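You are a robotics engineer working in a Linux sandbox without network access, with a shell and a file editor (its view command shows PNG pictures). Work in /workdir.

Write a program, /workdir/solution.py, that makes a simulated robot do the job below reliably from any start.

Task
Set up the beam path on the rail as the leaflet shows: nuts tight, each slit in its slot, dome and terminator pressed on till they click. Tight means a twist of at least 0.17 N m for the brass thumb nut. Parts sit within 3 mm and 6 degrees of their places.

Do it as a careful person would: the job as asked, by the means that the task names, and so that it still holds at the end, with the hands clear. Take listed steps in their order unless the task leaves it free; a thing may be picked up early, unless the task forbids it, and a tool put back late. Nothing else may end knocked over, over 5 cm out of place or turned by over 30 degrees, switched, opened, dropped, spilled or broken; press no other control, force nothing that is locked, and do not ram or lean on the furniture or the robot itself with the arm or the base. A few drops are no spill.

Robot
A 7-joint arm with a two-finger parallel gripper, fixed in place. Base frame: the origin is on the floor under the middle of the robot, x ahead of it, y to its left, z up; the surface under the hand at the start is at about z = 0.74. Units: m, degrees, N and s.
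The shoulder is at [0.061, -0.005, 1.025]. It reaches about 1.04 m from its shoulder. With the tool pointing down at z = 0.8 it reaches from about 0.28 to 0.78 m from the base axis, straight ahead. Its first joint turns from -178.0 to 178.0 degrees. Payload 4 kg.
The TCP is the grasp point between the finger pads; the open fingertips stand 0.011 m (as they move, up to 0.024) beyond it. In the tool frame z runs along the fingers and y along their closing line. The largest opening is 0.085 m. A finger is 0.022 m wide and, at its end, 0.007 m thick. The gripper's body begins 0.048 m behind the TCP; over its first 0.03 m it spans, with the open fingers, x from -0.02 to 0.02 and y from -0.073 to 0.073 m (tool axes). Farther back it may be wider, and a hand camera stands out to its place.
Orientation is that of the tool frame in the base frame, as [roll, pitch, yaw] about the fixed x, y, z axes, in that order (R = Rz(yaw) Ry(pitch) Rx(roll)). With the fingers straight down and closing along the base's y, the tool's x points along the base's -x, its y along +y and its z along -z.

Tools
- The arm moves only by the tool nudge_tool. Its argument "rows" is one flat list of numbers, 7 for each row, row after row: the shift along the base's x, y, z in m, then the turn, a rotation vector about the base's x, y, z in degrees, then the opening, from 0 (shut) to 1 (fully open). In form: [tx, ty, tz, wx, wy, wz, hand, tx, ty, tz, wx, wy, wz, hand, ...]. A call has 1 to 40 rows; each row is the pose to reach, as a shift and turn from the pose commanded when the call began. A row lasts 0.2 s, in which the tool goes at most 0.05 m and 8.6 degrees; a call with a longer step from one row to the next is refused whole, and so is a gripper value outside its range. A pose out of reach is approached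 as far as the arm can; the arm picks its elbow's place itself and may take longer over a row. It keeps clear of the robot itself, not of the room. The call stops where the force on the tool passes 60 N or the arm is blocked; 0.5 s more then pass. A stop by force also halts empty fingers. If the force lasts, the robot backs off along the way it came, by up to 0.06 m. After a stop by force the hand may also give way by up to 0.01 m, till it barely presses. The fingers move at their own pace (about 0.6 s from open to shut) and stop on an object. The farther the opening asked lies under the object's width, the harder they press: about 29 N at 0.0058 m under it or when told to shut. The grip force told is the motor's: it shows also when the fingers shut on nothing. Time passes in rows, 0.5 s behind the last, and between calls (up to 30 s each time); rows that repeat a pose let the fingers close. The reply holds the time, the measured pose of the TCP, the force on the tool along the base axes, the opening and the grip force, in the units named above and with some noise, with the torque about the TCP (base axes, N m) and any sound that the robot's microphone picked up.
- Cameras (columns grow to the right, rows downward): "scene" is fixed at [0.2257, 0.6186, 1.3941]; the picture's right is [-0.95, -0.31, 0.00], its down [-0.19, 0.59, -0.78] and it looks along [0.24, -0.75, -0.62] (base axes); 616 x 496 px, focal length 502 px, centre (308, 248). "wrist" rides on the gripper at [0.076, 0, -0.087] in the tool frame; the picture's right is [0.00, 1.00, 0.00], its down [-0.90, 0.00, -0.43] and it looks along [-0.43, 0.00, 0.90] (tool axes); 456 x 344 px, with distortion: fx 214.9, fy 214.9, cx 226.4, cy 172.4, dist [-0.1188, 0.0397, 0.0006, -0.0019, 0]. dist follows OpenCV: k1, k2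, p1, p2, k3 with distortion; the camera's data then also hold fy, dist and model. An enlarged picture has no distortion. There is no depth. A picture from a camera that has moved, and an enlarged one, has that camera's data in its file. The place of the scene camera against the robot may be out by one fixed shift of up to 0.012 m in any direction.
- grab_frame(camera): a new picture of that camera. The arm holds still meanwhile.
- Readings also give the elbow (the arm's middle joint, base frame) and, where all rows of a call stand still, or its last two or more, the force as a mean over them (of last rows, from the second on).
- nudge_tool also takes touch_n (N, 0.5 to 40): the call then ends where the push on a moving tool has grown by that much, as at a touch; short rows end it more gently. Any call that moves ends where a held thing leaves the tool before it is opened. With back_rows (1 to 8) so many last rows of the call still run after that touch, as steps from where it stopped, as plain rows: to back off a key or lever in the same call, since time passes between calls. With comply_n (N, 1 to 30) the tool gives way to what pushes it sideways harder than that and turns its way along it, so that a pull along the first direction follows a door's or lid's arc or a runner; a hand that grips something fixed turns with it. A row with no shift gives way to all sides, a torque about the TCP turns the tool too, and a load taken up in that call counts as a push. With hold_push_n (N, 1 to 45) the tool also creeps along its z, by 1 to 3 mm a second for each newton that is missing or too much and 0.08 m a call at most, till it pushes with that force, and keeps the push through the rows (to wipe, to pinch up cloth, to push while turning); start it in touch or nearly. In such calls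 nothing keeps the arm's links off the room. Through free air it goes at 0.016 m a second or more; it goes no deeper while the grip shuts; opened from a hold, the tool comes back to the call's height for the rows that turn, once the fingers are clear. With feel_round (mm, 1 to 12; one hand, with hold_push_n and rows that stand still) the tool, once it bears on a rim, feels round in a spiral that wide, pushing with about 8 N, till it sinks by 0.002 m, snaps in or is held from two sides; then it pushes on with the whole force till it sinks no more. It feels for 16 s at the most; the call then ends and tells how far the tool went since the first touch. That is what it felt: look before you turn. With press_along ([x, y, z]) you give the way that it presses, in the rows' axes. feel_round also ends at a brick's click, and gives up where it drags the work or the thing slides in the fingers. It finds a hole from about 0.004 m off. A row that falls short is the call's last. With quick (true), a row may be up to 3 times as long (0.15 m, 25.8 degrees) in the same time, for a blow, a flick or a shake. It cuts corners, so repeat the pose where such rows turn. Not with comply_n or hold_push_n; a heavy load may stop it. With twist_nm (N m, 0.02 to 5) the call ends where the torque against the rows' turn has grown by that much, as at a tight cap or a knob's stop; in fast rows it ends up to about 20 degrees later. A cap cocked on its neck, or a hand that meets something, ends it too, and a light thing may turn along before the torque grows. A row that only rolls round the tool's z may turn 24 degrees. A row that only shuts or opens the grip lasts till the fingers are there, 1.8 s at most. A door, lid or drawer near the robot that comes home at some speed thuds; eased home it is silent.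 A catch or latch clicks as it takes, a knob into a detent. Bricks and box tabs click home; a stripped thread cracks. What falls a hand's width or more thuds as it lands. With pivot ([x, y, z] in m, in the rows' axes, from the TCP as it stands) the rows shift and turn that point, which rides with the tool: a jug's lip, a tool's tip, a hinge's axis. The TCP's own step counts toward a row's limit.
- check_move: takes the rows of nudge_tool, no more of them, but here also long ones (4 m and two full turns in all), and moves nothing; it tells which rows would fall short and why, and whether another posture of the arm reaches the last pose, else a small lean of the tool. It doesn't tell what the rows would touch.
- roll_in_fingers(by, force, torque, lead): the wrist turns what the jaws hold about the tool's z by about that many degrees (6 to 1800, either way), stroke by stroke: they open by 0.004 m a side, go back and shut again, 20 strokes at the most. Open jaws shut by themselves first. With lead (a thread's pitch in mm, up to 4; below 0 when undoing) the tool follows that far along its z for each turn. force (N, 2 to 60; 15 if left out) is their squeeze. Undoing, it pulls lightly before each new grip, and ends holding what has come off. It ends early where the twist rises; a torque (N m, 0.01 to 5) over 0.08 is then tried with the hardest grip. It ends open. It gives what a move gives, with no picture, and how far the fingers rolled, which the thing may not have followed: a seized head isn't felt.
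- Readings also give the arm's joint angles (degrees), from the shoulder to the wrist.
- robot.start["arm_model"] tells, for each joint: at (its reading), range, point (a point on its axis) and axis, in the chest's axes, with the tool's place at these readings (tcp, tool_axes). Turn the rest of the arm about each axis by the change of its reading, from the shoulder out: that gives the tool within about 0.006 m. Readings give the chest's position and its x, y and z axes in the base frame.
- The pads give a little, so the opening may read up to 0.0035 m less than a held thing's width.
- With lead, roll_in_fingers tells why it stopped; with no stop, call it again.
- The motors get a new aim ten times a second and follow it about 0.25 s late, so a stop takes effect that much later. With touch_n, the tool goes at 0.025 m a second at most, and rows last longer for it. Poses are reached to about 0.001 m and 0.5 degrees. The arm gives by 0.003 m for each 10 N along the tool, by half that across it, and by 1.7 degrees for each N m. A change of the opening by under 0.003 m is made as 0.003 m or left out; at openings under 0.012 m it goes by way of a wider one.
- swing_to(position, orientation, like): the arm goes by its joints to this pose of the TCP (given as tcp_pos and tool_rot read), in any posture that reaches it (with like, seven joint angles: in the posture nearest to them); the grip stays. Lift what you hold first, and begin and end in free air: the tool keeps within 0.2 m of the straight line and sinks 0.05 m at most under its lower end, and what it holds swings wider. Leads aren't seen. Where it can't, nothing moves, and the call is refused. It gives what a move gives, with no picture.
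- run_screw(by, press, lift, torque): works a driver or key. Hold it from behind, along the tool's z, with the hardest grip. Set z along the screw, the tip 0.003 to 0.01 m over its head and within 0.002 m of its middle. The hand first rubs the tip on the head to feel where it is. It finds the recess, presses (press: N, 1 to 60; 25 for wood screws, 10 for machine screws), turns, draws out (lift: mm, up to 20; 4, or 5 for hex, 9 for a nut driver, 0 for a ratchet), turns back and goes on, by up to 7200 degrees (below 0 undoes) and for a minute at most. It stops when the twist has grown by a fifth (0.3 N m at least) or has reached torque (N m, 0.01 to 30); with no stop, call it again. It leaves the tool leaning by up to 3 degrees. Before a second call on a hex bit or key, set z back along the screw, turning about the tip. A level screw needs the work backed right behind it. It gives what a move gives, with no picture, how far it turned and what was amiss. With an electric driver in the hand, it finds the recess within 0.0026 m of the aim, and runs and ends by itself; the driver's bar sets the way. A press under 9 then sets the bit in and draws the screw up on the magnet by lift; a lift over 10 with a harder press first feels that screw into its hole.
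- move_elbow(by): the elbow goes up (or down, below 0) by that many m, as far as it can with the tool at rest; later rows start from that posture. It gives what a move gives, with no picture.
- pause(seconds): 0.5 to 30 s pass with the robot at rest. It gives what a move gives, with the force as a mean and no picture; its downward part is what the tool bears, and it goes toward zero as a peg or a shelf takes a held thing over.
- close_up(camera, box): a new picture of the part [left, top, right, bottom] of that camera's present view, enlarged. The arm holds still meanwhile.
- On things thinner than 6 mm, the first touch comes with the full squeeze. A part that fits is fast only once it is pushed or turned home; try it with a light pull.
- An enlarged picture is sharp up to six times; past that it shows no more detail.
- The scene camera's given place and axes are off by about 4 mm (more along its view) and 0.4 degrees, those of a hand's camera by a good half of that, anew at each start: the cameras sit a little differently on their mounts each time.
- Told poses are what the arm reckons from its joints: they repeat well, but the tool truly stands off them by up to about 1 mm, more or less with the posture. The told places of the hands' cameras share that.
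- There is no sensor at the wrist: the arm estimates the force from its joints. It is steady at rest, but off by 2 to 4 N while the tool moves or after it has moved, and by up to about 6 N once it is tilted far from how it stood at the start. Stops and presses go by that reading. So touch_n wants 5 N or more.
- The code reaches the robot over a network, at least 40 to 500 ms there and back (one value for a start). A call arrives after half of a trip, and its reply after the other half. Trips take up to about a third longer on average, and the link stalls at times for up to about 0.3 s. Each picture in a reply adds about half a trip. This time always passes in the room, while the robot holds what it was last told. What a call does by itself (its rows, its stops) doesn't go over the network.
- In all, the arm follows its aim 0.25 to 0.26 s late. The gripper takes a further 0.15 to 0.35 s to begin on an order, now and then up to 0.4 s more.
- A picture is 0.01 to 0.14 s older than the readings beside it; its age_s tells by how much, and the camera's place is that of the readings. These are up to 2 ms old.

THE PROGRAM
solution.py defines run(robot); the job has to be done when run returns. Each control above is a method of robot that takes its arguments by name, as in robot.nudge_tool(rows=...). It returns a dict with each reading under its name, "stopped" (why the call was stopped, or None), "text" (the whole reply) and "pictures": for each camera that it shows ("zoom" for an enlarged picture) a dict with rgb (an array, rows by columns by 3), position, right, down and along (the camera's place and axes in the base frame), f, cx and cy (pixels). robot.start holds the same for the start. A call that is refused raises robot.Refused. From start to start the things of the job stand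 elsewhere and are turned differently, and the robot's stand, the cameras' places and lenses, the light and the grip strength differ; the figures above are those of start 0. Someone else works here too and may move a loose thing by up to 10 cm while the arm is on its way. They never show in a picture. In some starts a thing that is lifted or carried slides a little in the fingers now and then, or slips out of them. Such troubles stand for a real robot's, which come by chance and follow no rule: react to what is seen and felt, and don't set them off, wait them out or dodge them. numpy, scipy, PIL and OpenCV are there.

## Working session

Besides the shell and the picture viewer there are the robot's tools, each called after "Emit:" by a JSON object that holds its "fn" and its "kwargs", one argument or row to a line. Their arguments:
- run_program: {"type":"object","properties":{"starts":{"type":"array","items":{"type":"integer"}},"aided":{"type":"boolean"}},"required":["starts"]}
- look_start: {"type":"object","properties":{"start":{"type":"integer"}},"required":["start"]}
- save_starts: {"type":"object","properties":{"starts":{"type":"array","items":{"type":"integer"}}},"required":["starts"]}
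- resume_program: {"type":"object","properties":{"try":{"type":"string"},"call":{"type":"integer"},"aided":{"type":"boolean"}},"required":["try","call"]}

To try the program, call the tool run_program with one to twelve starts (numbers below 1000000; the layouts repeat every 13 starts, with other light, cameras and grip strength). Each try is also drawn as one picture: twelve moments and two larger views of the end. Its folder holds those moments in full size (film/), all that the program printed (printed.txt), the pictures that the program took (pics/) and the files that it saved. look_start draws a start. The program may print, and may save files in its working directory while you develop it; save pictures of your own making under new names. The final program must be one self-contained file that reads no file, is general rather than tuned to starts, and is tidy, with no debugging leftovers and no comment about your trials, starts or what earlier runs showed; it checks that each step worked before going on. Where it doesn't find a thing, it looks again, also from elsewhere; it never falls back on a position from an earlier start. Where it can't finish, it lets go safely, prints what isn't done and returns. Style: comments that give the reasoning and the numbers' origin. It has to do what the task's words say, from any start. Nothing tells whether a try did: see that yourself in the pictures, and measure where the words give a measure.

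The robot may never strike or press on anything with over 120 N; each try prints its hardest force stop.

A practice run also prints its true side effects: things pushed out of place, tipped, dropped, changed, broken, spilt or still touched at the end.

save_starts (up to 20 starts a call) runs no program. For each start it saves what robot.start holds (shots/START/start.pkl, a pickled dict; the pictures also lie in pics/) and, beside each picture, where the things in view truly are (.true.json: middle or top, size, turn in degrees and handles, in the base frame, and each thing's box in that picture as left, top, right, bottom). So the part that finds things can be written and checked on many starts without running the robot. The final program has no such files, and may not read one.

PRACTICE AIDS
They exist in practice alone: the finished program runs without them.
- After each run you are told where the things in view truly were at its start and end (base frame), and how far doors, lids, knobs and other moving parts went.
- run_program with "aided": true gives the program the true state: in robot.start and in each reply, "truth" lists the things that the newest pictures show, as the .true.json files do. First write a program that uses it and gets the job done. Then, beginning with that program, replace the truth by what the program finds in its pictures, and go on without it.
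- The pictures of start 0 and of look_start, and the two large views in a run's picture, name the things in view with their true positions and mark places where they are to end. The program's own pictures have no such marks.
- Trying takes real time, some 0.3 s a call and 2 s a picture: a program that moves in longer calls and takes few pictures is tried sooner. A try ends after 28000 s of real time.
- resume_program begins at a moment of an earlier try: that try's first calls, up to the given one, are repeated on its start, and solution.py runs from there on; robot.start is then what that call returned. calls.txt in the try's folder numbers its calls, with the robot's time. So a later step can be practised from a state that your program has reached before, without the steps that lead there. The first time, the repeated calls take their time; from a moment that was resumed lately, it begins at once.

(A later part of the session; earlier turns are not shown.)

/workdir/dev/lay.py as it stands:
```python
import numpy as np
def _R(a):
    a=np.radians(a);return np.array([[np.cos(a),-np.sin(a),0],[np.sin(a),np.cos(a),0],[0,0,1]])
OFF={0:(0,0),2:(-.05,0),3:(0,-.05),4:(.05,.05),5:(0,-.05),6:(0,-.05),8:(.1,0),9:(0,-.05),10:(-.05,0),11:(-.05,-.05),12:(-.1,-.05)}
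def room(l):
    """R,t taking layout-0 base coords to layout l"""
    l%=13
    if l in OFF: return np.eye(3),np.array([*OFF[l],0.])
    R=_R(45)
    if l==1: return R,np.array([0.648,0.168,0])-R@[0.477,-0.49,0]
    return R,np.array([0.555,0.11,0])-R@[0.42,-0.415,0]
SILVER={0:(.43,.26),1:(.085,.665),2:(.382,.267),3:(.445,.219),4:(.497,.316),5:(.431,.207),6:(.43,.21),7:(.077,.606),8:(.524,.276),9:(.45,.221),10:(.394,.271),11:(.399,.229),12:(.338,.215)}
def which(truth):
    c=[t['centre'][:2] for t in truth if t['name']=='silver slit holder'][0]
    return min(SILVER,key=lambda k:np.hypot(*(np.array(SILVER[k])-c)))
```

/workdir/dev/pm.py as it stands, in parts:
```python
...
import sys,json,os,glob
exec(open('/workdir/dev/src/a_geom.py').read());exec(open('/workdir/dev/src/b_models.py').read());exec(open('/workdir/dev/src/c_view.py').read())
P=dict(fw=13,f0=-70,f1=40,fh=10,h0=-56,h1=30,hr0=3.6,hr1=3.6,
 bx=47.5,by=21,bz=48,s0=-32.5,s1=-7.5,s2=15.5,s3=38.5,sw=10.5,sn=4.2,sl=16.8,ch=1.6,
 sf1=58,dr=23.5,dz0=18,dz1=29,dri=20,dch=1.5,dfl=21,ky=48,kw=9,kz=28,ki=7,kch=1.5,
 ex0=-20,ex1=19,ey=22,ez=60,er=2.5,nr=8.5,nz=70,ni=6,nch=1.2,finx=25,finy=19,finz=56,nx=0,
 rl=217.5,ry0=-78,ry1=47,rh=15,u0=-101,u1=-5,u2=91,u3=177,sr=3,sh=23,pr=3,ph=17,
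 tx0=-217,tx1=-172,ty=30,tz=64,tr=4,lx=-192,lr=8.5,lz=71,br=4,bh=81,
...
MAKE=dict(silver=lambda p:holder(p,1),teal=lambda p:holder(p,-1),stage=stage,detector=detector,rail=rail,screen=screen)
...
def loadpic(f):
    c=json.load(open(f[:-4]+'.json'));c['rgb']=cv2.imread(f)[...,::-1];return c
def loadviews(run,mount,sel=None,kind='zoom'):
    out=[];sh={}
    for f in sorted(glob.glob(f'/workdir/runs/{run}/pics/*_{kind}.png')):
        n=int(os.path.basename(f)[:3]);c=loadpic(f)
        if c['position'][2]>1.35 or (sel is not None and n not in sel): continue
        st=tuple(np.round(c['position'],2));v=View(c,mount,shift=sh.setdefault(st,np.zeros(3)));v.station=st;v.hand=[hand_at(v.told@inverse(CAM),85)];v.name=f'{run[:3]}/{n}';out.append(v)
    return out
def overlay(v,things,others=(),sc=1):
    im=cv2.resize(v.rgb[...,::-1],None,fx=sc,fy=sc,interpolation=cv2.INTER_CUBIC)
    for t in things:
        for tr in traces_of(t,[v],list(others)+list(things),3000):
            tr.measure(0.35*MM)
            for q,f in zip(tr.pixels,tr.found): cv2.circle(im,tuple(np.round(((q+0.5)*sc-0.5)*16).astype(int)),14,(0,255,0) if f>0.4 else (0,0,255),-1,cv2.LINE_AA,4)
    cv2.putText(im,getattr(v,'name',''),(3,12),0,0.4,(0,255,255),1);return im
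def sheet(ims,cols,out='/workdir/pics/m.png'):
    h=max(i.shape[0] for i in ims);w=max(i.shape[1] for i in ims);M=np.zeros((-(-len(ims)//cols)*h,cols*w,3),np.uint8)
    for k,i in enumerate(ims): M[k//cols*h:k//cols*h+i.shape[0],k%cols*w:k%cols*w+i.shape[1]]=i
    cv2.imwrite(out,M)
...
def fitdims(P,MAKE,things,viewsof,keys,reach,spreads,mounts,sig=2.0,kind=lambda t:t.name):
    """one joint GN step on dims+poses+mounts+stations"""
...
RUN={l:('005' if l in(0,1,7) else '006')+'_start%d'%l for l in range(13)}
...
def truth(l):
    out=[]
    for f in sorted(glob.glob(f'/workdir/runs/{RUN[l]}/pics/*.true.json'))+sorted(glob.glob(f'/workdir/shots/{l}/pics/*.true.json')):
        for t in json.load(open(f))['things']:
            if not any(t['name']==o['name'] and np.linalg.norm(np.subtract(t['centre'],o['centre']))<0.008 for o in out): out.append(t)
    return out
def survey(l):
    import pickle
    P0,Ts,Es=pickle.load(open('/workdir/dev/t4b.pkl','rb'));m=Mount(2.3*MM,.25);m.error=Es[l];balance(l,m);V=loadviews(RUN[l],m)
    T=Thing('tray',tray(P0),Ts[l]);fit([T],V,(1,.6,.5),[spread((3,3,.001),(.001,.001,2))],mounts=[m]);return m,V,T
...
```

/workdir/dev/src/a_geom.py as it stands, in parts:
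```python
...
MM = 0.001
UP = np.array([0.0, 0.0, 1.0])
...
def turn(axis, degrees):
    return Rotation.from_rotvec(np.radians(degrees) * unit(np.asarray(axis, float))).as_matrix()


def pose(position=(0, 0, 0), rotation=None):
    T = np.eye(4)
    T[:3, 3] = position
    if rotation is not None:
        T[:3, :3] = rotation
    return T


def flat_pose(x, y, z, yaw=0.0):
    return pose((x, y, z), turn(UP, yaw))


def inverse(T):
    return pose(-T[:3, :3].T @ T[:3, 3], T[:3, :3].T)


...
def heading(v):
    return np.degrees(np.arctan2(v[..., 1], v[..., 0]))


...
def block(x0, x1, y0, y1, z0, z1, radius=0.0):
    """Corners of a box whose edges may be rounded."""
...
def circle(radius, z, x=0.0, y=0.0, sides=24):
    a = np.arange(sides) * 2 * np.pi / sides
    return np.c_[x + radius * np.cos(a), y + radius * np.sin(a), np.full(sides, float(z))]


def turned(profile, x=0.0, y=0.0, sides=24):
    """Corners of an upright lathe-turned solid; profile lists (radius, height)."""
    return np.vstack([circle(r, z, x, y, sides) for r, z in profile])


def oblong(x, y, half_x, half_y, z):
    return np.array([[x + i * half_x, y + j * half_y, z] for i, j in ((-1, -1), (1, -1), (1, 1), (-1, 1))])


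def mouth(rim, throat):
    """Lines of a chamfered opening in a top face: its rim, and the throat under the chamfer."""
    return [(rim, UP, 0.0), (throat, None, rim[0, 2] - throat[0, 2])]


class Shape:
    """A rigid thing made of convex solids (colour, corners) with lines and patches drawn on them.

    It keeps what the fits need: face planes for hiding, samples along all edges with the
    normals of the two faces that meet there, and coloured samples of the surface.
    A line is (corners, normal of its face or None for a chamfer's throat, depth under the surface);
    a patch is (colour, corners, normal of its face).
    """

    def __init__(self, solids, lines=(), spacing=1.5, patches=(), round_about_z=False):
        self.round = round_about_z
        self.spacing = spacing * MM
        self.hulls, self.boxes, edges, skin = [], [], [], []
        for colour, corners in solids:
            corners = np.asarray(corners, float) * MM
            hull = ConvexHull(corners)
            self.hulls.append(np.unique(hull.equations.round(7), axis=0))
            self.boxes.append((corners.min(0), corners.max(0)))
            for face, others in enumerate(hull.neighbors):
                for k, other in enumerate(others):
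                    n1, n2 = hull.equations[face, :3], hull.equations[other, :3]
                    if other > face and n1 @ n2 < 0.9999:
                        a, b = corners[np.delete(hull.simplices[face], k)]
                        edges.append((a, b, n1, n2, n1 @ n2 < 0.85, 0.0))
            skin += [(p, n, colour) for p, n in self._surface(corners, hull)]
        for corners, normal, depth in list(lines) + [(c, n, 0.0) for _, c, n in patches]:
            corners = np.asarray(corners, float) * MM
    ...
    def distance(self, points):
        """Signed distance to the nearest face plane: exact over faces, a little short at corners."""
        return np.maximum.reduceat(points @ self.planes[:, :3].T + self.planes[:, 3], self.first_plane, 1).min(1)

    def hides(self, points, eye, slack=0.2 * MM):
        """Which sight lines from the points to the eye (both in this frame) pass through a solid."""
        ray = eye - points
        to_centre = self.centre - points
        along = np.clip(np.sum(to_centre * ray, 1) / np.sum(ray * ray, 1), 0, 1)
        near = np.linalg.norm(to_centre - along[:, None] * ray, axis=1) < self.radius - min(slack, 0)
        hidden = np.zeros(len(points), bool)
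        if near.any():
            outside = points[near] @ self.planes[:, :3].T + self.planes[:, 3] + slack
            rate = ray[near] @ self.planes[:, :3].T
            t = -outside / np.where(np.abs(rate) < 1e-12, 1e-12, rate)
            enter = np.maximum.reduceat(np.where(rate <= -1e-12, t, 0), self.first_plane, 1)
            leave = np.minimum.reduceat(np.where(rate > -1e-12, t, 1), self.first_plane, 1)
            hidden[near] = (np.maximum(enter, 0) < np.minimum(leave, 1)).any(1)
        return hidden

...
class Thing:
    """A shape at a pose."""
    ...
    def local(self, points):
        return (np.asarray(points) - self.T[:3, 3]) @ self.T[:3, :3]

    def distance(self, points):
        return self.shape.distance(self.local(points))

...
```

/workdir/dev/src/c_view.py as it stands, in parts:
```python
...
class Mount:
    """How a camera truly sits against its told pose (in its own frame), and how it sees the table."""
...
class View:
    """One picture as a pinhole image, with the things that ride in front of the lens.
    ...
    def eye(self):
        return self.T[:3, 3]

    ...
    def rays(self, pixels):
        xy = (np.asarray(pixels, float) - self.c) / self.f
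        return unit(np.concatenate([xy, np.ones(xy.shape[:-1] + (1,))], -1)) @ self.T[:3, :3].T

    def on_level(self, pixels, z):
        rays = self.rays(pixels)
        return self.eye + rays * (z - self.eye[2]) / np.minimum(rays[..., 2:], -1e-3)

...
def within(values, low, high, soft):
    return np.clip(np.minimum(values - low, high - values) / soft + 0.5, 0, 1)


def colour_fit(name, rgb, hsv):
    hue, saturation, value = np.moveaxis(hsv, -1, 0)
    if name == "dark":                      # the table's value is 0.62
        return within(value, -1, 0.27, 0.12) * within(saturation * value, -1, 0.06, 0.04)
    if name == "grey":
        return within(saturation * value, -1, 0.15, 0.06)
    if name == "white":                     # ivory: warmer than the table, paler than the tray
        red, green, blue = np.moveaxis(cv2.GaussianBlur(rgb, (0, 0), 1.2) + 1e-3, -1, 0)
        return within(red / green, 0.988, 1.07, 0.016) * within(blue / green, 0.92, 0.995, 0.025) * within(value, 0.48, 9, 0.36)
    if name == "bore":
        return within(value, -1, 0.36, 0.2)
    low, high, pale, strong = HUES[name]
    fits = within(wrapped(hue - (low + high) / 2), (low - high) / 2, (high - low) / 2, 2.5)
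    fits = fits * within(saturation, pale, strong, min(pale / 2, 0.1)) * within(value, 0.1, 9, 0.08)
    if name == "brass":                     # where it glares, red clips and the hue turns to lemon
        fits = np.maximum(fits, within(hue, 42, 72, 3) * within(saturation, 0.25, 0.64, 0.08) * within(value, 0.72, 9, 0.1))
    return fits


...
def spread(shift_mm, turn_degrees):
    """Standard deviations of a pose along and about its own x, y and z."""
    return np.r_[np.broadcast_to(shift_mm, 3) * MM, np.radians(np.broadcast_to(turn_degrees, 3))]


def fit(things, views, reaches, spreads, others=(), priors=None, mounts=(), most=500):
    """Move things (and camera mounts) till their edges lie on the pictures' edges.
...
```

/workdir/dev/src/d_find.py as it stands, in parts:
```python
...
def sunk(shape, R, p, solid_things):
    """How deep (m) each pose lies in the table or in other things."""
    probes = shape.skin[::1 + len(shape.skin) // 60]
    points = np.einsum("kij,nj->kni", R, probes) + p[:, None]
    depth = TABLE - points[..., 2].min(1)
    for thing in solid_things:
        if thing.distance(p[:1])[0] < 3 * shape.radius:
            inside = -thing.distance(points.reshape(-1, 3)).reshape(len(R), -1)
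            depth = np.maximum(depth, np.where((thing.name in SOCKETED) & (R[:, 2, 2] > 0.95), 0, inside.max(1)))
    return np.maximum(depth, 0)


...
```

View /workdir/pics/m.png

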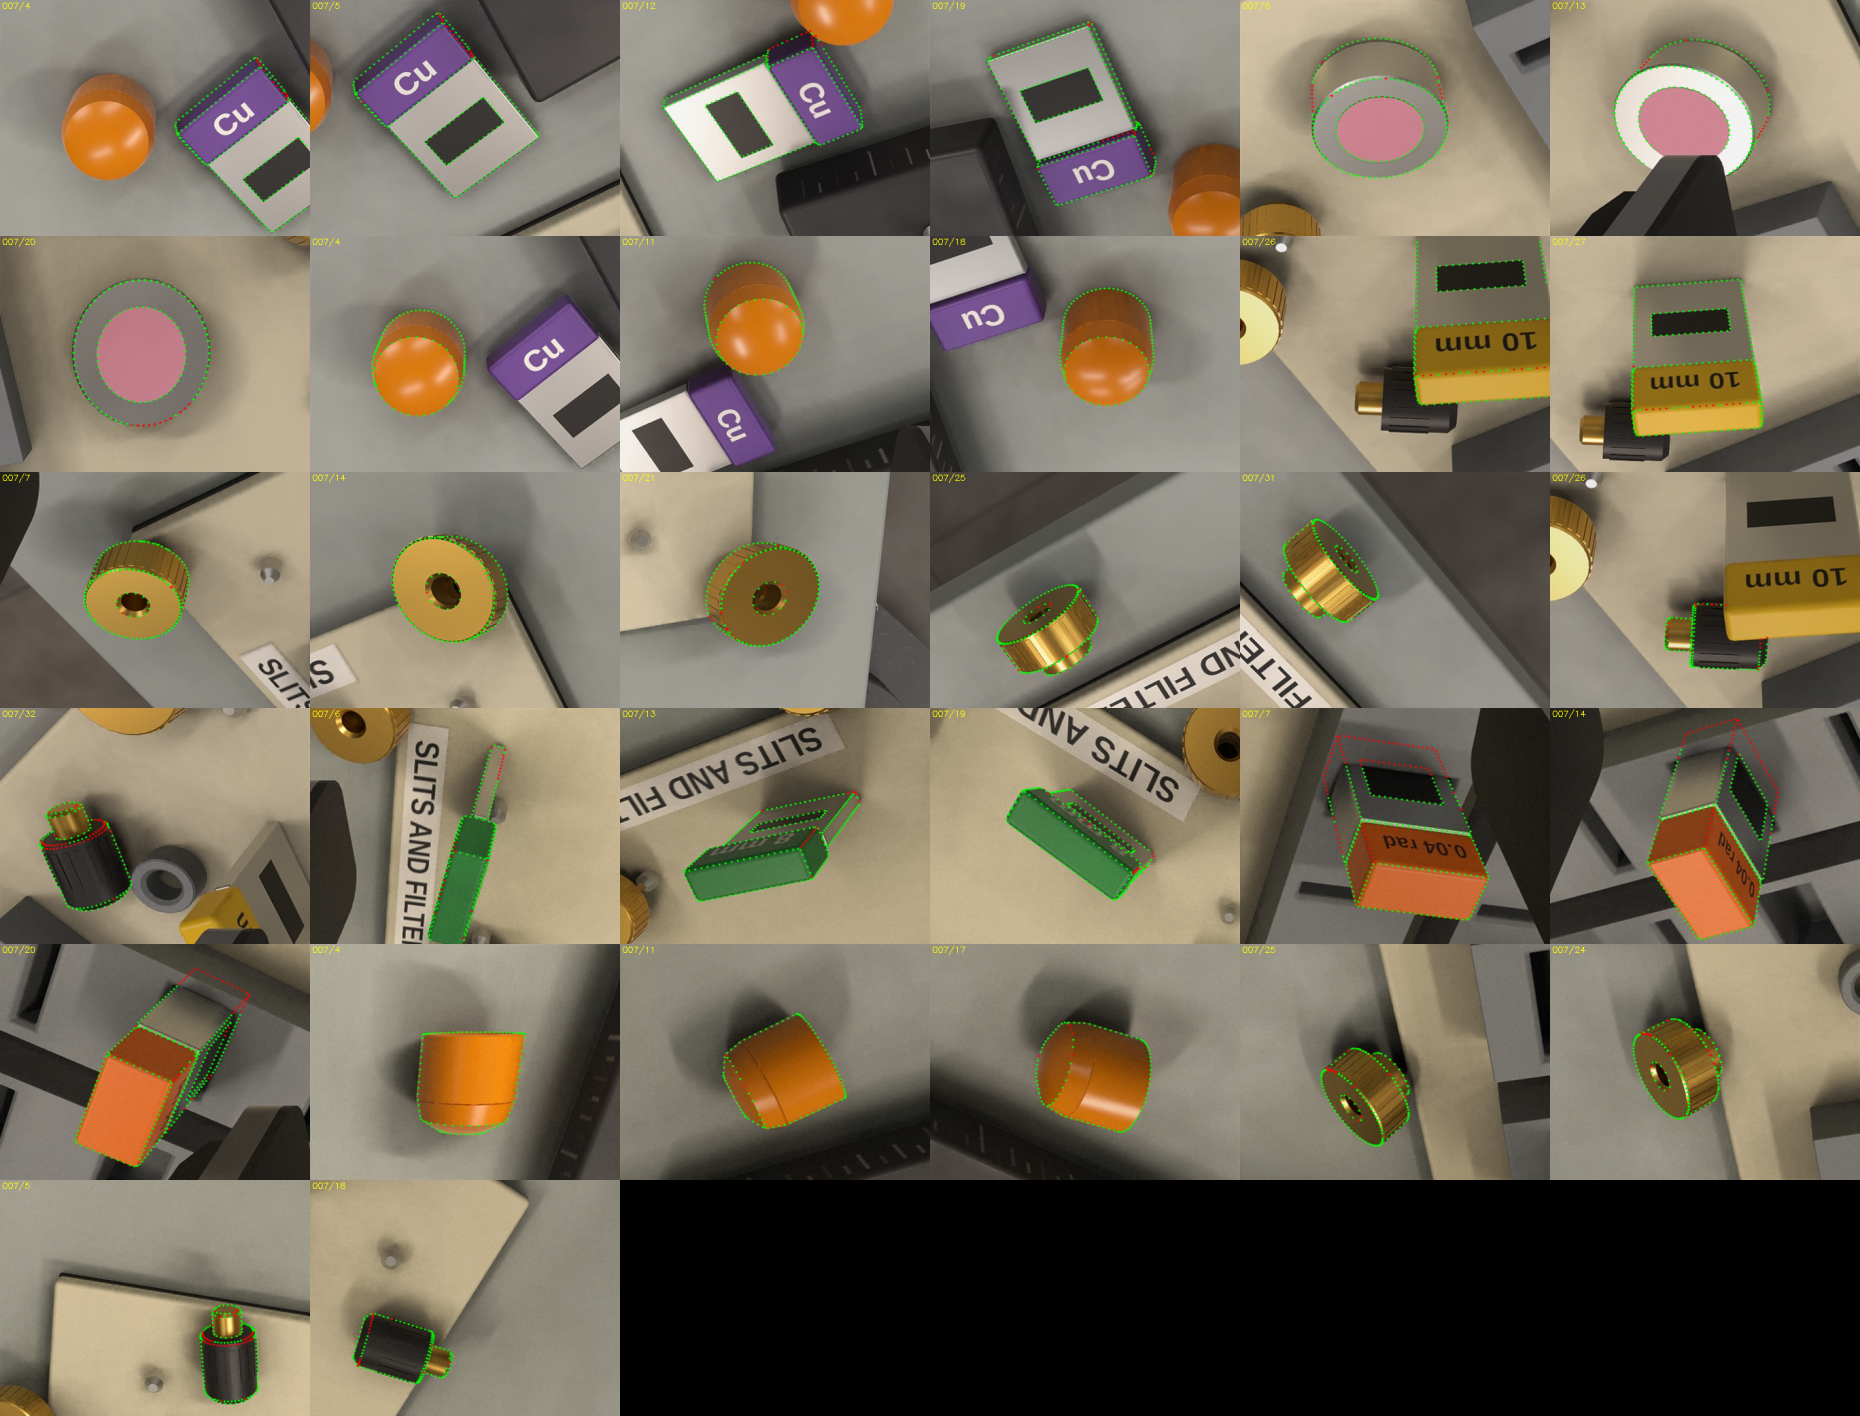

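```bash
cd /workdir/dev; export OMP_NUM_THREADS=1 OPENBLAS_NUM_THREADS=1; cat > t11.py <<'E'
from pm import *
ims=[]
for l in (0,5,1,10):
    R,t=room(l);m=Mount(2.3*MM,.25)
    fs=sorted(glob.glob(f'../runs/{RUN[l]}/pics/*_wrist.png'))[-2:]
    for f in fs:
        v=View(loadpic(f),m);im=cv2.resize(v.rgb[...,::-1],None,fx=1.35,fy=1.35,interpolation=cv2.INTER_CUBIC);ims.append(im)
    ims.append(cv2.imread(sorted(glob.glob(f'../runs/{RUN[l]}/pics/*_scene.png'))[-1])[:464])
sheet(ims,3)
E
python t11.py
```

```text
(no output)
```

View /workdir/pics/m.png

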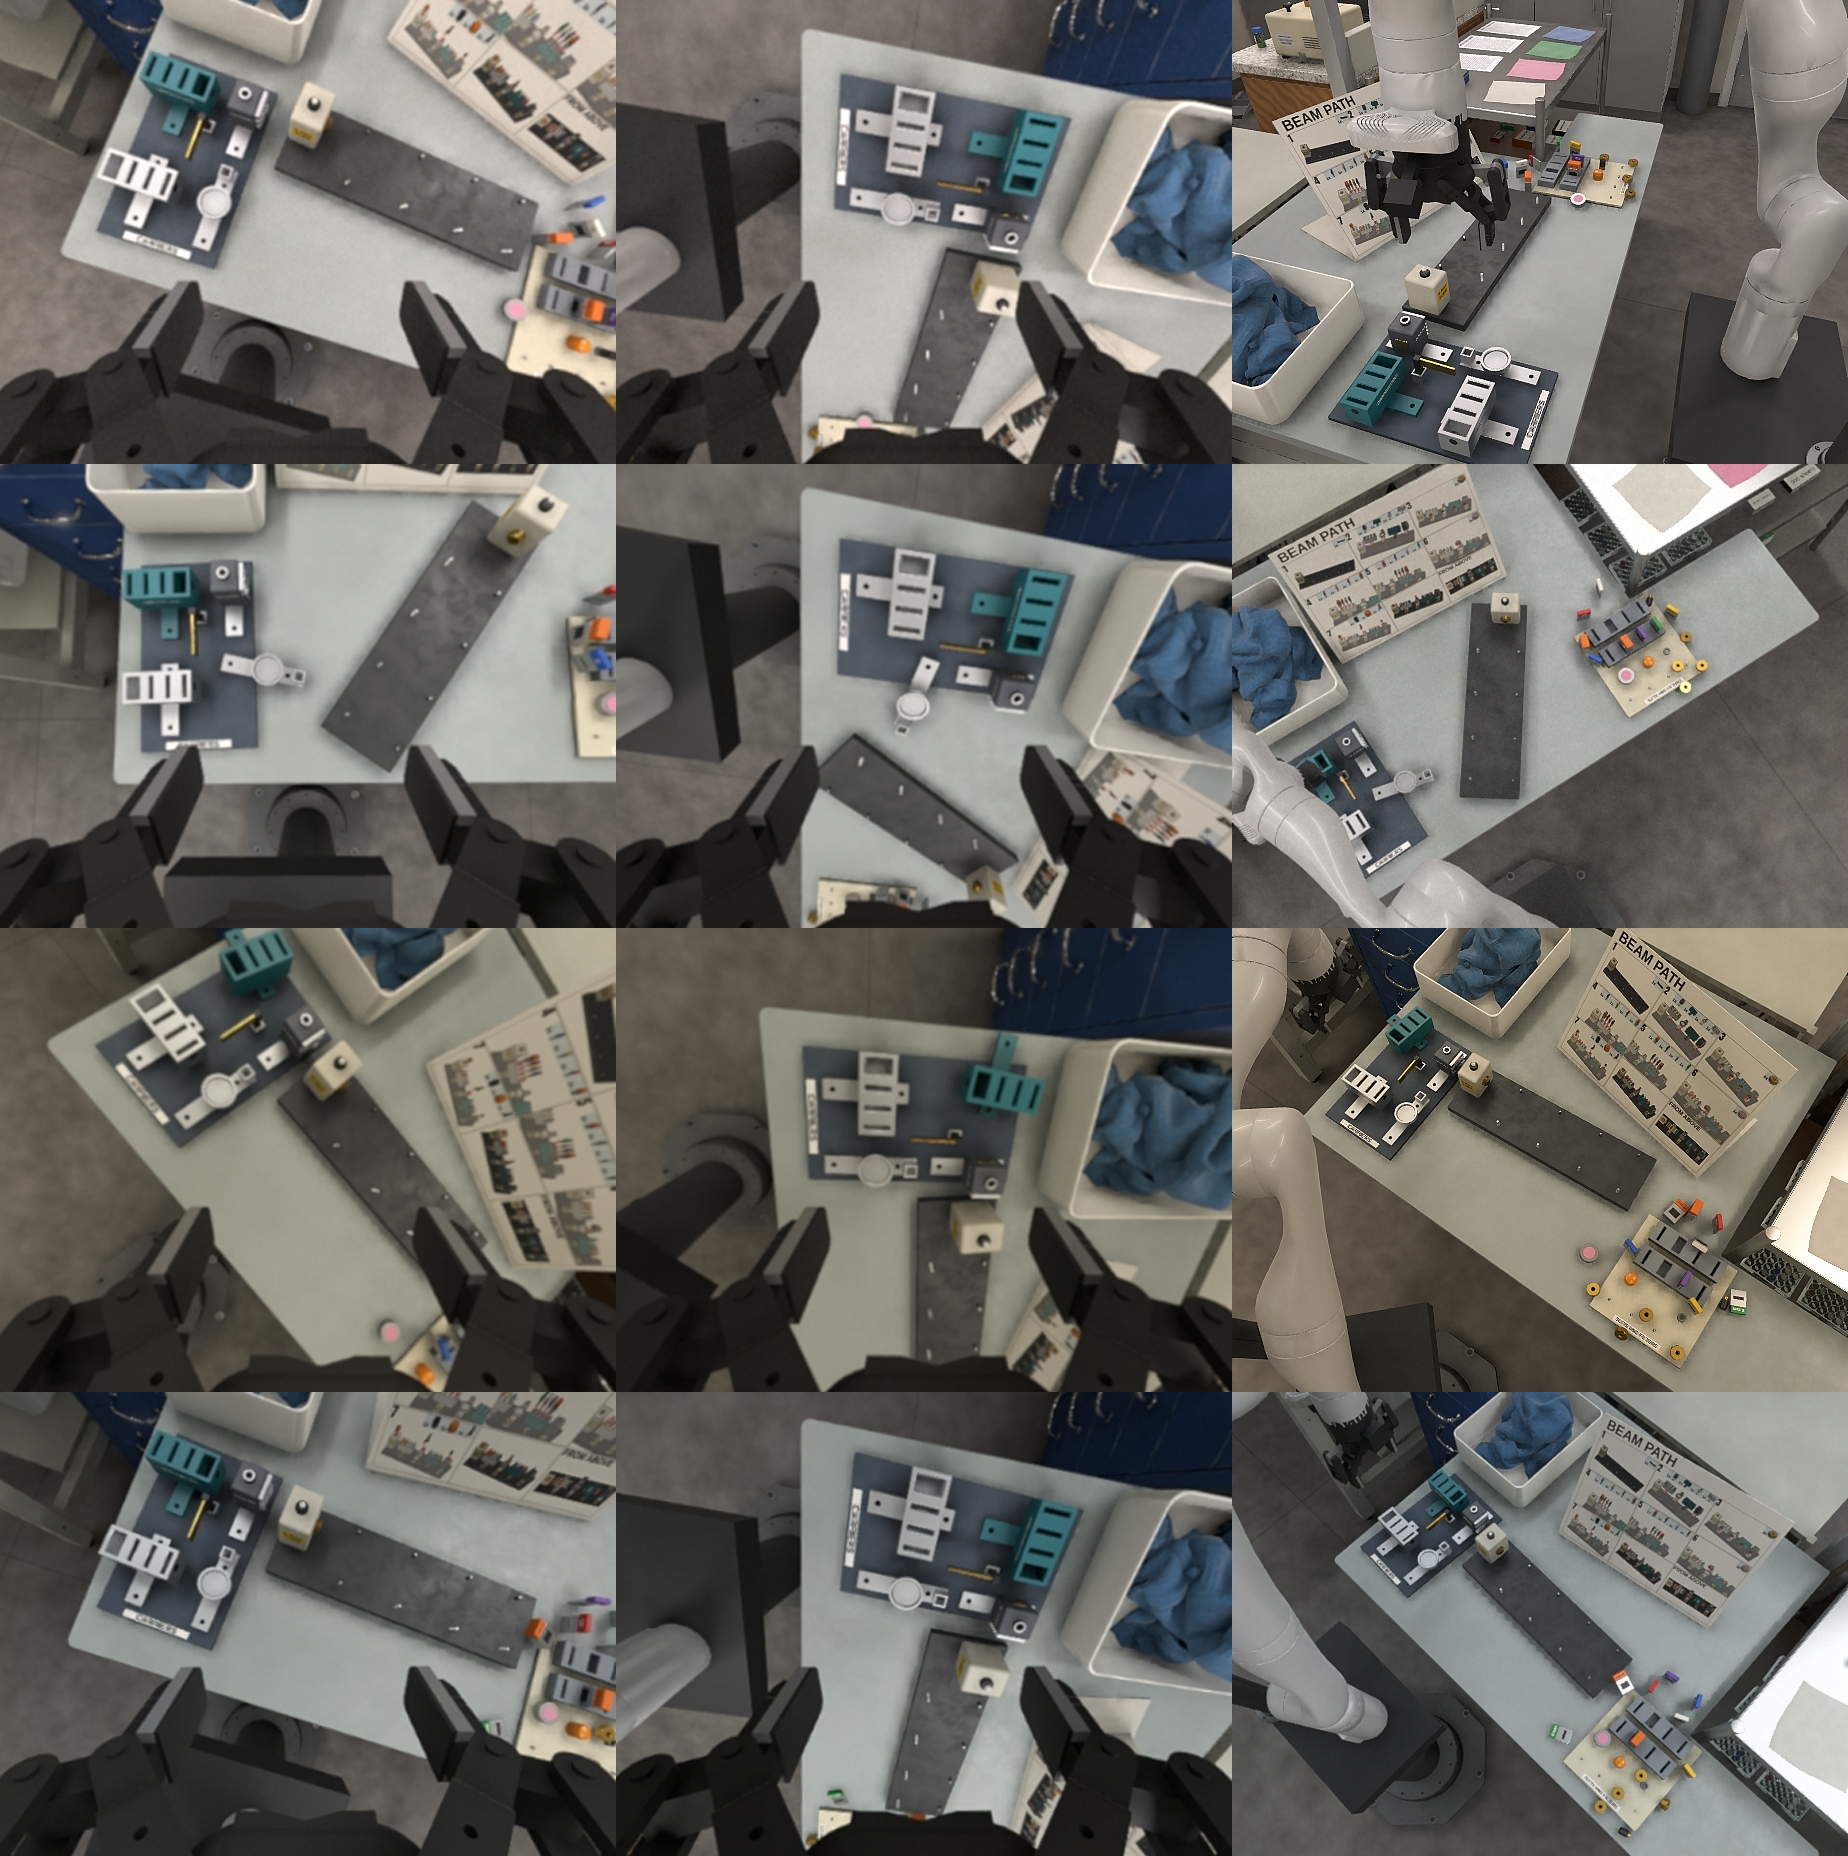

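```bash
cd /workdir/dev; export OMP_NUM_THREADS=1 OPENBLAS_NUM_THREADS=1; cat > t12.py <<'E'
from pm import *
np.set_printoptions(precision=3,suppress=True,linewidth=200)
S={}
for l,row in ((0,0),(5,1),(1,2),(10,3)):
    v=View(loadpic(sorted(glob.glob(f'../runs/{RUN[l]}/pics/*_scene.png'))[-1]),Mount(1,1));R,t=room(l);v.told=inverse(pose(t,R))@v.told;S[l]=(v,row)
def tri(*a):
    A=np.zeros((3,3));b=np.zeros(3)
    for l,u,w in a:
        v,row=S[l];d=v.rays([u-1232,w-464*row]);M=np.eye(3)-np.outer(d,d);A+=M;b+=M@v.eye
    return np.linalg.solve(A,b)
def lev(l,u,w,z): v,row=S[l];return v.on_level(np.array([u-1232,w-464*row]),z)
print('basket FR',tri((1,1505,1020),(10,1531,1491),(5,1349,700),(0,1361,288)),'FL',tri((1,1411,964),(10,1452,1443)),'BR',tri((1,1571,938),(10,1606,1408),(5,1272,573),(0,1262,254)))
print('cart',tri((5,1636,556),(10,1735,1728),(1,1766,1237),(0,1540,112)))
for l,p in ((5,[(1341,663),(1508,578),(1262,545)]),(1,[(1558,1060),(1697,1175),(1797,1070)]),(10,[(1574,1548),(1722,1632),(1793,1524),(1603,1411)])):
    print(l,[lev(l,*q,.74) for q in p[:2]],[lev(l,*q,1.0) for q in p[2:]])
print('ctray',[lev(1,*q,.748) for q in ((1324,1112),(1391,1158))],[lev(5,*q,.748) for q in ((1428,837),(1356,721))],[lev(0,*q,.748) for q in ((1327,423),(1560,372))])
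print('table',[lev(5,*q,.74) for q in ((1820,617),(1757,526),(1660,590))],[lev(1,*q,.74) for q in ((1303,1117),(1836,1075),(1720,1255))])
E
python t12.py
```

```text
basket FR [0.717 0.108 0.802] FL [0.681 0.304 0.874] BR [0.979 0.104 0.833]
cart [ 0.609 -0.562  0.859]
5 [array([0.792, 0.093, 0.74 ]), array([ 0.77 , -0.326,  0.74 ])] [array([0.964, 0.088, 1.   ])]
1 [array([ 0.746, -0.012,  0.74 ]), array([ 0.687, -0.399,  0.74 ])] [array([ 0.827, -0.435,  1.   ])]
10 [array([ 0.728, -0.055,  0.74 ]), array([ 0.807, -0.445,  0.74 ])] [array([ 0.937, -0.393,  1.   ]), array([0.882, 0.031, 1.   ])]
ctray [array([0.352, 0.321, 0.748]), array([0.353, 0.137, 0.748])] [array([0.359, 0.118, 0.748]), array([0.655, 0.127, 0.748])] [array([0.643, 0.324, 0.748]), array([0.349, 0.134, 0.748])]
table [array([ 0.315, -0.871,  0.74 ]), array([ 0.573, -0.886,  0.74 ]), array([ 0.561, -0.603,  0.74 ])] [array([0.318, 0.355, 0.74 ]), array([ 1.065, -0.533,  0.74 ]), array([ 0.567, -0.519,  0.74 ])]
```

```bash
cd /workdir/dev; export OMP_NUM_THREADS=1 OPENBLAS_NUM_THREADS=1; cat > t12.py <<'E'
from pm import *
np.set_printoptions(precision=3,suppress=True,linewidth=200)
S={}
for l,row in ((0,0),(5,1),(1,2),(10,3)):
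    fs=sorted(glob.glob(f'../runs/{RUN[l]}/pics/*_wrist.png'))[-2:]+[sorted(glob.glob(f'../runs/{RUN[l]}/pics/*_scene.png'))[-1]]
    for c,f in enumerate(fs):
        v=View(loadpic(f),Mount(1,1));R,t=room(l);v.told=inverse(pose(t,R))@v.told;S[row,c]=v
def ray(u,w):
    r,c=w//464,u//616;v=S[r,c];return v.eye,v.rays(np.array([u%616,w%464])/(1.35 if c<2 else 1))
def tri(*a):
    A=np.zeros((3,3));b=np.zeros(3)
    for u,w in a:
        e,d=ray(u,w);M=np.eye(3)-np.outer(d,d);A+=M;b+=M@e
    return np.linalg.solve(A,b)
print('L0 FR',tri((308,37),(1090,270),(1361,288)),'L5 FR',tri((265,500),(1092,733),(1349,700)),'FL',tri((88,495),(1135,568)))
print('L1 FR',tri((385,988),(1065,1208),(1505,1020)),'FL',tri((1080,1045),(1411,964)),'L10 FR',tri((315,1415),(1088,1655),(1531,1491)),'FL',tri((1138,1493),(1452,1443)))
def lev(u,w,z): e,d=ray(u,w);return e+d*(z-e[2])/d[2]
print('BR',lev(1571,938,.85),lev(1606,1408,.85),lev(1272,573,.85))
E
python t12.py
```

```text
L0 FR [0.723 0.109 0.795] L5 FR [0.705 0.115 0.806] FL [0.671 0.326 0.845]
L1 FR [0.726 0.121 0.812] FL [0.686 0.337 0.841] L10 FR [0.753 0.114 0.769] FL [0.705 0.34  0.785]
BR [0.956 0.102 0.85 ] [1.005 0.107 0.85 ] [0.997 0.113 0.85 ]
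```

```bash
cd /workdir/dev; export OMP_NUM_THREADS=1 OPENBLAS_NUM_THREADS=1; cat >> src/b_models.py <<'E'


# ------------------------------------------------------------------ the job's parts
# All sizes are in mm, measured by fitting these models to close pictures from several sides.
# On the rail and its carriers x runs from the tube to the detector, and y from the studs to the pins.

TABLE = 0.740
STUD_Y, PIN_Y, FOOT = -58.4, 31.1, 8.0
STATIONS = {"silver": -103.1, "stage": -5.8, "teal": 91.6, "detector": 181.6}
SLOTS = (-33.6, -8.5, 15.0, 38.7)           # of the silver holder; the teal one is its mirror image
SOCKET_Y, LAMP_X, RAIL_HEIGHT = 48.1, -192.8, 19.5
WINDOWS = {"orange": 14.0, "red": 0.6, "yellow": 8.0, "blue": 1.0, "green": 6.0, "white": 12.0, "purple": 10.0}


def slit_shape(colour):
    """A steel plate with a dark window, under a coloured cap. The orange cassettes are thicker."""
    plate, cap = (7.95, 8.0) if colour == "orange" else (2.0, 4.5)
    half = WINDOWS[colour] / 2
    window = [[(side * plate, y, 16 + z) for y, z in ((-10, -half), (10, -half), (10, half), (-10, half))] for side in (1, -1)]
    return Shape([(colour, block(-cap, cap, -15, 15, 32.1, 46, 1.3)), ("grey", block(-plate, plate, -14.8, 14.8, 0.2, 32.1))],
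                 patches=[("dark" if half > 1 else "grey", w, (side, 0, 0)) for w, side in zip(window, (1, -1))])


def carrier_shape(colour, solids, lines, hollows, foot_end=40.0):
    holes = [(circle(3.7, FOOT, 0, y, 12), UP, 0.0) for y in (STUD_Y, PIN_Y)]
    return Shape([(colour, block(-13, 13, -70, foot_end, 0, FOOT))] + solids, holes + lines, 3.0, hollows=hollows)


def holder_shape(colour, mirror):
    lines, hollows = [], []
    for k, x in enumerate(np.multiply(SLOTS, mirror)):
        half = 3.7 if k else 9.8
        lines += mouth(oblong(x, 0, half, 16.9, 48), oblong(x, 0, half - 1.2, 15.7, 46.8))
        hollows.append(block(x - half, x + half, -16.9, 16.9, FOOT, 52))
    return carrier_shape(colour, [(colour, block(-48, 48, -22, 22, FOOT, 48))], lines, hollows)


def stage_shape():
    solids = [("bright", turned([(23.7, 19.5), (23.7, 29)], sides=32)), ("bright", turned([(9, FOOT), (9, 19.5)], sides=8)),
              ("bright", block(-8.8, 8.8, SOCKET_Y - 8.8, SOCKET_Y + 8.8, FOOT, 27))]
    lines = (mouth(circle(20.1, 29, sides=32), circle(18.6, 27.5, sides=32))
             + mouth(oblong(0, SOCKET_Y, 6.9, 6.9, 27), oblong(0, SOCKET_Y, 5.9, 5.9, 26)))
    hollows = [turned([(20.1, 22), (20.1, 33)]), block(-6.9, 6.9, SOCKET_Y - 6.9, SOCKET_Y + 6.9, FOOT, 31)]
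    return carrier_shape("bright", solids, lines, hollows, foot_end=57.5)


def detector_shape():
    solids = [("grey", block(-20.5, 20, -23, 23, FOOT, 62, 3)), ("grey", block(20, 25.8, -20, 20, 16, 58)),
              ("grey", turned([(7.9, 62), (7.9, 70)]))]
    return carrier_shape("bright", solids, mouth(circle(5.4, 70), circle(4.4, 69)), [turned([(5.4, 60), (5.4, 74)])])


def rail_shape():
    """Its origin lies in the top face, under the beam."""
    solids = [("dark", block(-217.5, 217.5, -80, 44.5, -16, 0)), ("cream", block(-216.2, -169.8, -30, 30, -4, 70, 5)),
              ("brass", turned([(11, 0), (11, 3), (7, 8)], sides=12)[:, ::-1] + [-170, 0, 35]),
              ("dark", turned([(8.4, 70), (8.4, 76.5), (7, 78)], LAMP_X, 0, 16)),
              ("grey", turned([(4, 78), (4, 83), (1.5, 86)], LAMP_X, 0, 12))]
    for x in STATIONS.values():
        solids += [("grey", turned([(2.7, 0), (2.7, 16), (2, 16.6)], x, STUD_Y, 12)),
                   ("grey", turned([(2.9, 0), (2.9, 7.7), (1.5, 10.2)], x, PIN_Y, 12))]
    return Shape(solids, spacing=4.0)


def tray_shape():
    """The cream tray: two racks, four pegs for the nuts and a ring for the terminator."""
    solids = [("cream", block(-109.8, 109.8, -99.4, 99.4, 0, 8)), ("grey", turned([(8, 8), (8, 15.8)], -30.3, -55.2, 16))]
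    solids += [("grey", turned([(2.3, 8), (2.3, 16.7)], -76.2, y, 10)) for y in (-74.3, -24.6, 25.1, 74.8)]
    lines, hollows = [(circle(4.8, 15.8, -30.3, -55.2, 12), UP, 0.0)], [turned([(4.8, 8), (4.8, 20)], -30.3, -55.2, 12)]
    for x in (26.6, 82.6):
        solids.append(("grey", block(x - 20.9, x + 20.9, -76, 76, 8, 24.5)))
        for y, half in ((59.7, 2.6), (19.9, 8.7), (-19.9, 2.6), (-59.7, 2.6)):
            lines.append((oblong(x, y, 15.7, half, 24.5), UP, 0.0))
            hollows.append(block(x - 15.7, x + 15.7, y - half, y + half, 10, 28))
    return Shape(solids, lines, 3.0, hollows=hollows)


SHAPES = {colour: slit_shape(colour) for colour in WINDOWS}
SHAPES.update(
    silver=holder_shape("bright", 1), teal=holder_shape("teal", -1), stage=stage_shape(), detector=detector_shape(),
    rail=rail_shape(), tray=tray_shape(),
    screen=Shape([("dark", block(-5, 5, -5, 5, 0, 50, 0.8)), ("brass", block(-1.4, 1.4, -62, -5, 33, 49))], spacing=2.0),
    nut=Shape([("brass", turned([(12.4, 5.1), (12.4, 15)], sides=32)), ("brass", turned([(7.3, 0), (7.3, 5.1)]))],
              patches=[("bore", circle(4.2, 15, sides=12), UP), ("bore", circle(4.2, 0, sides=12), -UP)],
              hollows=[turned([(3.5, -3), (3.5, 18)], sides=12)], round_about_z=True),
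    powder=Shape([("grey", turned([(17.5, 0), (17.5, 14)], sides=36))], patches=[("pink", circle(11.6, 14), UP)],
                 round_about_z=True),
    dome=Shape([("amber", turned([(12.4, 0), (12.4, 15.3), (11, 20.9), (6.3, 23.6), (0.5, 24.4)], sides=32))],
               [(circle(9, 0), -UP, 0.0)], hollows=[turned([(9, -3), (9, 20)])], round_about_z=True),
    terminator=Shape([("dark", turned([(7, 6.7), (7.6, 7.3), (7.6, 24), (5.8, 25.8)])),
                      ("brass", turned([(3.2, 0), (3.9, 0.7), (3.9, 6.7)], sides=16))], spacing=1.2, round_about_z=True))
E
python - <<'E'
s=open('src/a_geom.py').read()
s=s.replace("spacing=1.5, patches=(), round_about_z=False):","spacing=1.5, patches=(), hollows=(), round_about_z=False):")
s=s.replace("    a patch is (colour, corners, normal of its face).","    a patch is (colour, corners, normal of its face); a hollow is the corners of a slot or bore.")
s=s.replace("        self.hulls, self.boxes, edges, skin = [], [], [], []","        self.hollows = [np.unique(ConvexHull(np.multiply(c, MM)).equations.round(7), axis=0) for c in hollows]\n        hulls, edges, skin = [], [], []")
s=s.replace("            self.boxes.append((corners.min(0), corners.max(0)))\n","").replace("self.hulls","hulls")
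s=s.replace('''    def hides(self, points, eye, slack=0.2 * MM):
        """Which''','''    def depth_in(self, points):
        """How deep points lie in the material (below 0: outside), with the hollows taken out."""
        depth = -self.distance(points)
        inside = depth > 0
        for planes in self.hollows if inside.any() else ():
            depth[inside] = np.minimum(depth[inside], (points[inside] @ planes[:, :3].T + planes[:, 3]).max(1))
        return depth

    def hides(self, points, eye, slack=0.2 * MM):
        """Which''')
open('src/a_geom.py','w').write(s)
s=open('src/d_find.py').read()
s=s.replace('''            inside = -thing.distance(points.reshape(-1, 3)).reshape(len(R), -1)
            depth = np.maximum(depth, np.where((thing.name in SOCKETED) & (R[:, 2, 2] > 0.95), 0, inside.max(1)))
''','''            inside = thing.shape.depth_in(thing.local(points.reshape(-1, 3)))
            depth = np.maximum(depth, inside.reshape(len(R), -1).max(1))
''')
open('src/d_find.py','w').write(s)
s=open('src/c_view.py').read()
s=s.replace('''    if name == "bore":''','''    if name == "bright":                    # bare metal, which may mirror anything pale
        return within(saturation * value, -1, 0.15, 0.06) * within(value, 0.36, 9, 0.2)
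    if name == "bore":''')
open('src/c_view.py','w').write(s)
E
cat > t13.py <<'E'
from pm import *
import pickle
np.set_printoptions(precision=3,suppress=True,linewidth=200)
P.update(kx=150,ky=112,kz=95,kt=8,kr=22, lw=210,lh=258,lb=149,lt=2, cx=149,cy=96,ch=8, pr=13,ph=157,sz=135,s0=0,s1=0,sth=25)
def ring(hx,hy,r,z): return np.array([[i*(hx-r)+r*np.cos(a),j*(hy-r)+r*np.sin(a),z] for k,(i,j) in enumerate(((1,1),(-1,1),(-1,-1),(1,-1))) for a in np.radians(90*k+np.arange(0,91,30))])
MAKE.update(basket=lambda p:Shape([('white',np.vstack([ring(p['kx']-p['kt'],p['ky']-p['kt'],p['kr'],0),ring(p['kx'],p['ky'],p['kr'],p['kz'])]))],spacing=8),
 leaflet=lambda p:Shape([('white',[(x+d,y,z) for d in(0,p['lt']) for y in(-p['lw'],p['lw']) for x,z in((0,0),(p['lb'],p['lh']))])],spacing=8),
 ctray=lambda p:Shape([('dark',block(-p['cx'],p['cx'],-p['cy'],p['cy'],0,p['ch']))],spacing=8),
 cart=lambda p:Shape([('grey',turned([(p['pr'],-100),(p['pr'],p['ph'])],sides=12)),('grey',block(p['s0'],300,-400,p['s1'],p['sz']-p['sth'],p['sz']))],spacing=8))
LEAF={0:((.821,-.011),(.691,-.407)),5:((.792,.093),(.77,-.326)),1:((.746,-.012),(.687,-.399)),10:((.728,-.055),(.807,-.445))}
th=[];VV={};ms=[];sets=[]
for l in LEAF:
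    m,V,T=survey(l);R,t=room(l);RT=pose(t,R);W=loadviews(RUN[l],m,kind='wrist')[1:]+V
    r=[x for x in truth(l) if 'rail' in x['name']][0];Rr=turn(UP,r['yaw']);rl=Thing('rail',SHAPES['rail'],pose(np.r_[r['centre'][:2],.7595]+Rr@[0,.0175,0],Rr))
    sc=[]
    for f in (sorted(glob.glob(f'../runs/{RUN[l]}/pics/*_scene.png'))[-1],f'../shots/{l+13}/pics/000_scene.png'):
        s=Mount(8*MM,.4);v=View(loadpic(f),s);v.station=0;v.name=str(l);fit([T,rl],[v],(12,8,6,4,3,2),[spread(.01,.01)]*2,mounts=[s]);s.spread*=1;sc.append(v);ms.append(s)
    a,b=np.array(LEAF[l]);c=(a+b)/2
    f=[Thing('basket',None,RT@flat_pose(.835,.22,.74)),Thing('leaflet',None,RT@flat_pose(*c,.74,heading(a-b)-90)),Thing('ctray',None,RT@flat_pose(.5,.227,.74)),Thing('cart',None,RT@flat_pose(.599,-.562,.74))]
    U=W+sc
    for x in f: VV[id(x)]=U
    th+=f;ms.append(m);sets.append((l,f,W,sc,RT))
for m in ms: m.told=m.error.copy()
keys='kx ky kz kt lw lh lb cx cy pr ph sz s0 s1 sth'.split()
for r in (15,12,10,8,6,5,4,3,2,2,1.5):
    fitdims(P,MAKE,th,lambda t:VV[id(t)],keys if r<11 else [],r,[spread((20,20,.01),(.001,.001,4))]*len(th),ms,sig=10)
    for m in ms: m.error=m.told.copy()
print({k:round(P[k],1) for k in keys});ims=[]
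for l,f,W,sc,RT in sets:
    print(l,[(x.name,(inverse(RT)@x.T)[:2,3],round(heading((inverse(RT)@x.T)[:3,0]),1)) for x in f])
    ims+=[overlay(W[3],f),overlay(sc[0],f),overlay(sc[1],f)]
sheet(ims,3)
E
time python t13.py
```

```text
{'kx': 145.7, 'ky': 114.2, 'kz': 88.6, 'kt': -2.0, 'lw': 210.6, 'lh': 265.3, 'lb': 148.0, 'cx': 148.8, 'cy': 90.3, 'pr': 13.1, 'ph': 158.4, 'sz': 107.5, 's0': 1.5, 's1': -0.5, 'sth': 0.2}
0 [('basket', array([0.855, 0.229]), np.float64(-0.2)), ('leaflet', array([ 0.749, -0.212]), np.float64(-18.3)), ('ctray', array([0.5 , 0.22]), np.float64(0.1)), ('cart', array([ 0.599, -0.561]), np.float64(-0.2))]
5 [('basket', array([0.854, 0.232]), np.float64(-0.1)), ('leaflet', array([ 0.777, -0.114]), np.float64(-2.0)), ('ctray', array([0.502, 0.219]), np.float64(2.1)), ('cart', array([ 0.6 , -0.56]), np.float64(-0.1))]
1 [('basket', array([0.857, 0.236]), np.float64(0.2)), ('leaflet', array([ 0.73 , -0.205]), np.float64(-12.5)), ('ctray', array([0.502, 0.221]), np.float64(0.3)), ('cart', array([ 0.602, -0.561]), np.float64(-0.1))]
10 [('basket', array([0.855, 0.236]), np.float64(0.5)), ('leaflet', array([ 0.766, -0.244]), np.float64(8.1)), ('ctray', array([0.512, 0.228]), np.float64(-2.5)), ('cart', array([ 0.601, -0.559]), np.float64(0.3))]
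real	0m8.114s
user	0m7.765s
sys	0m0.405s
```

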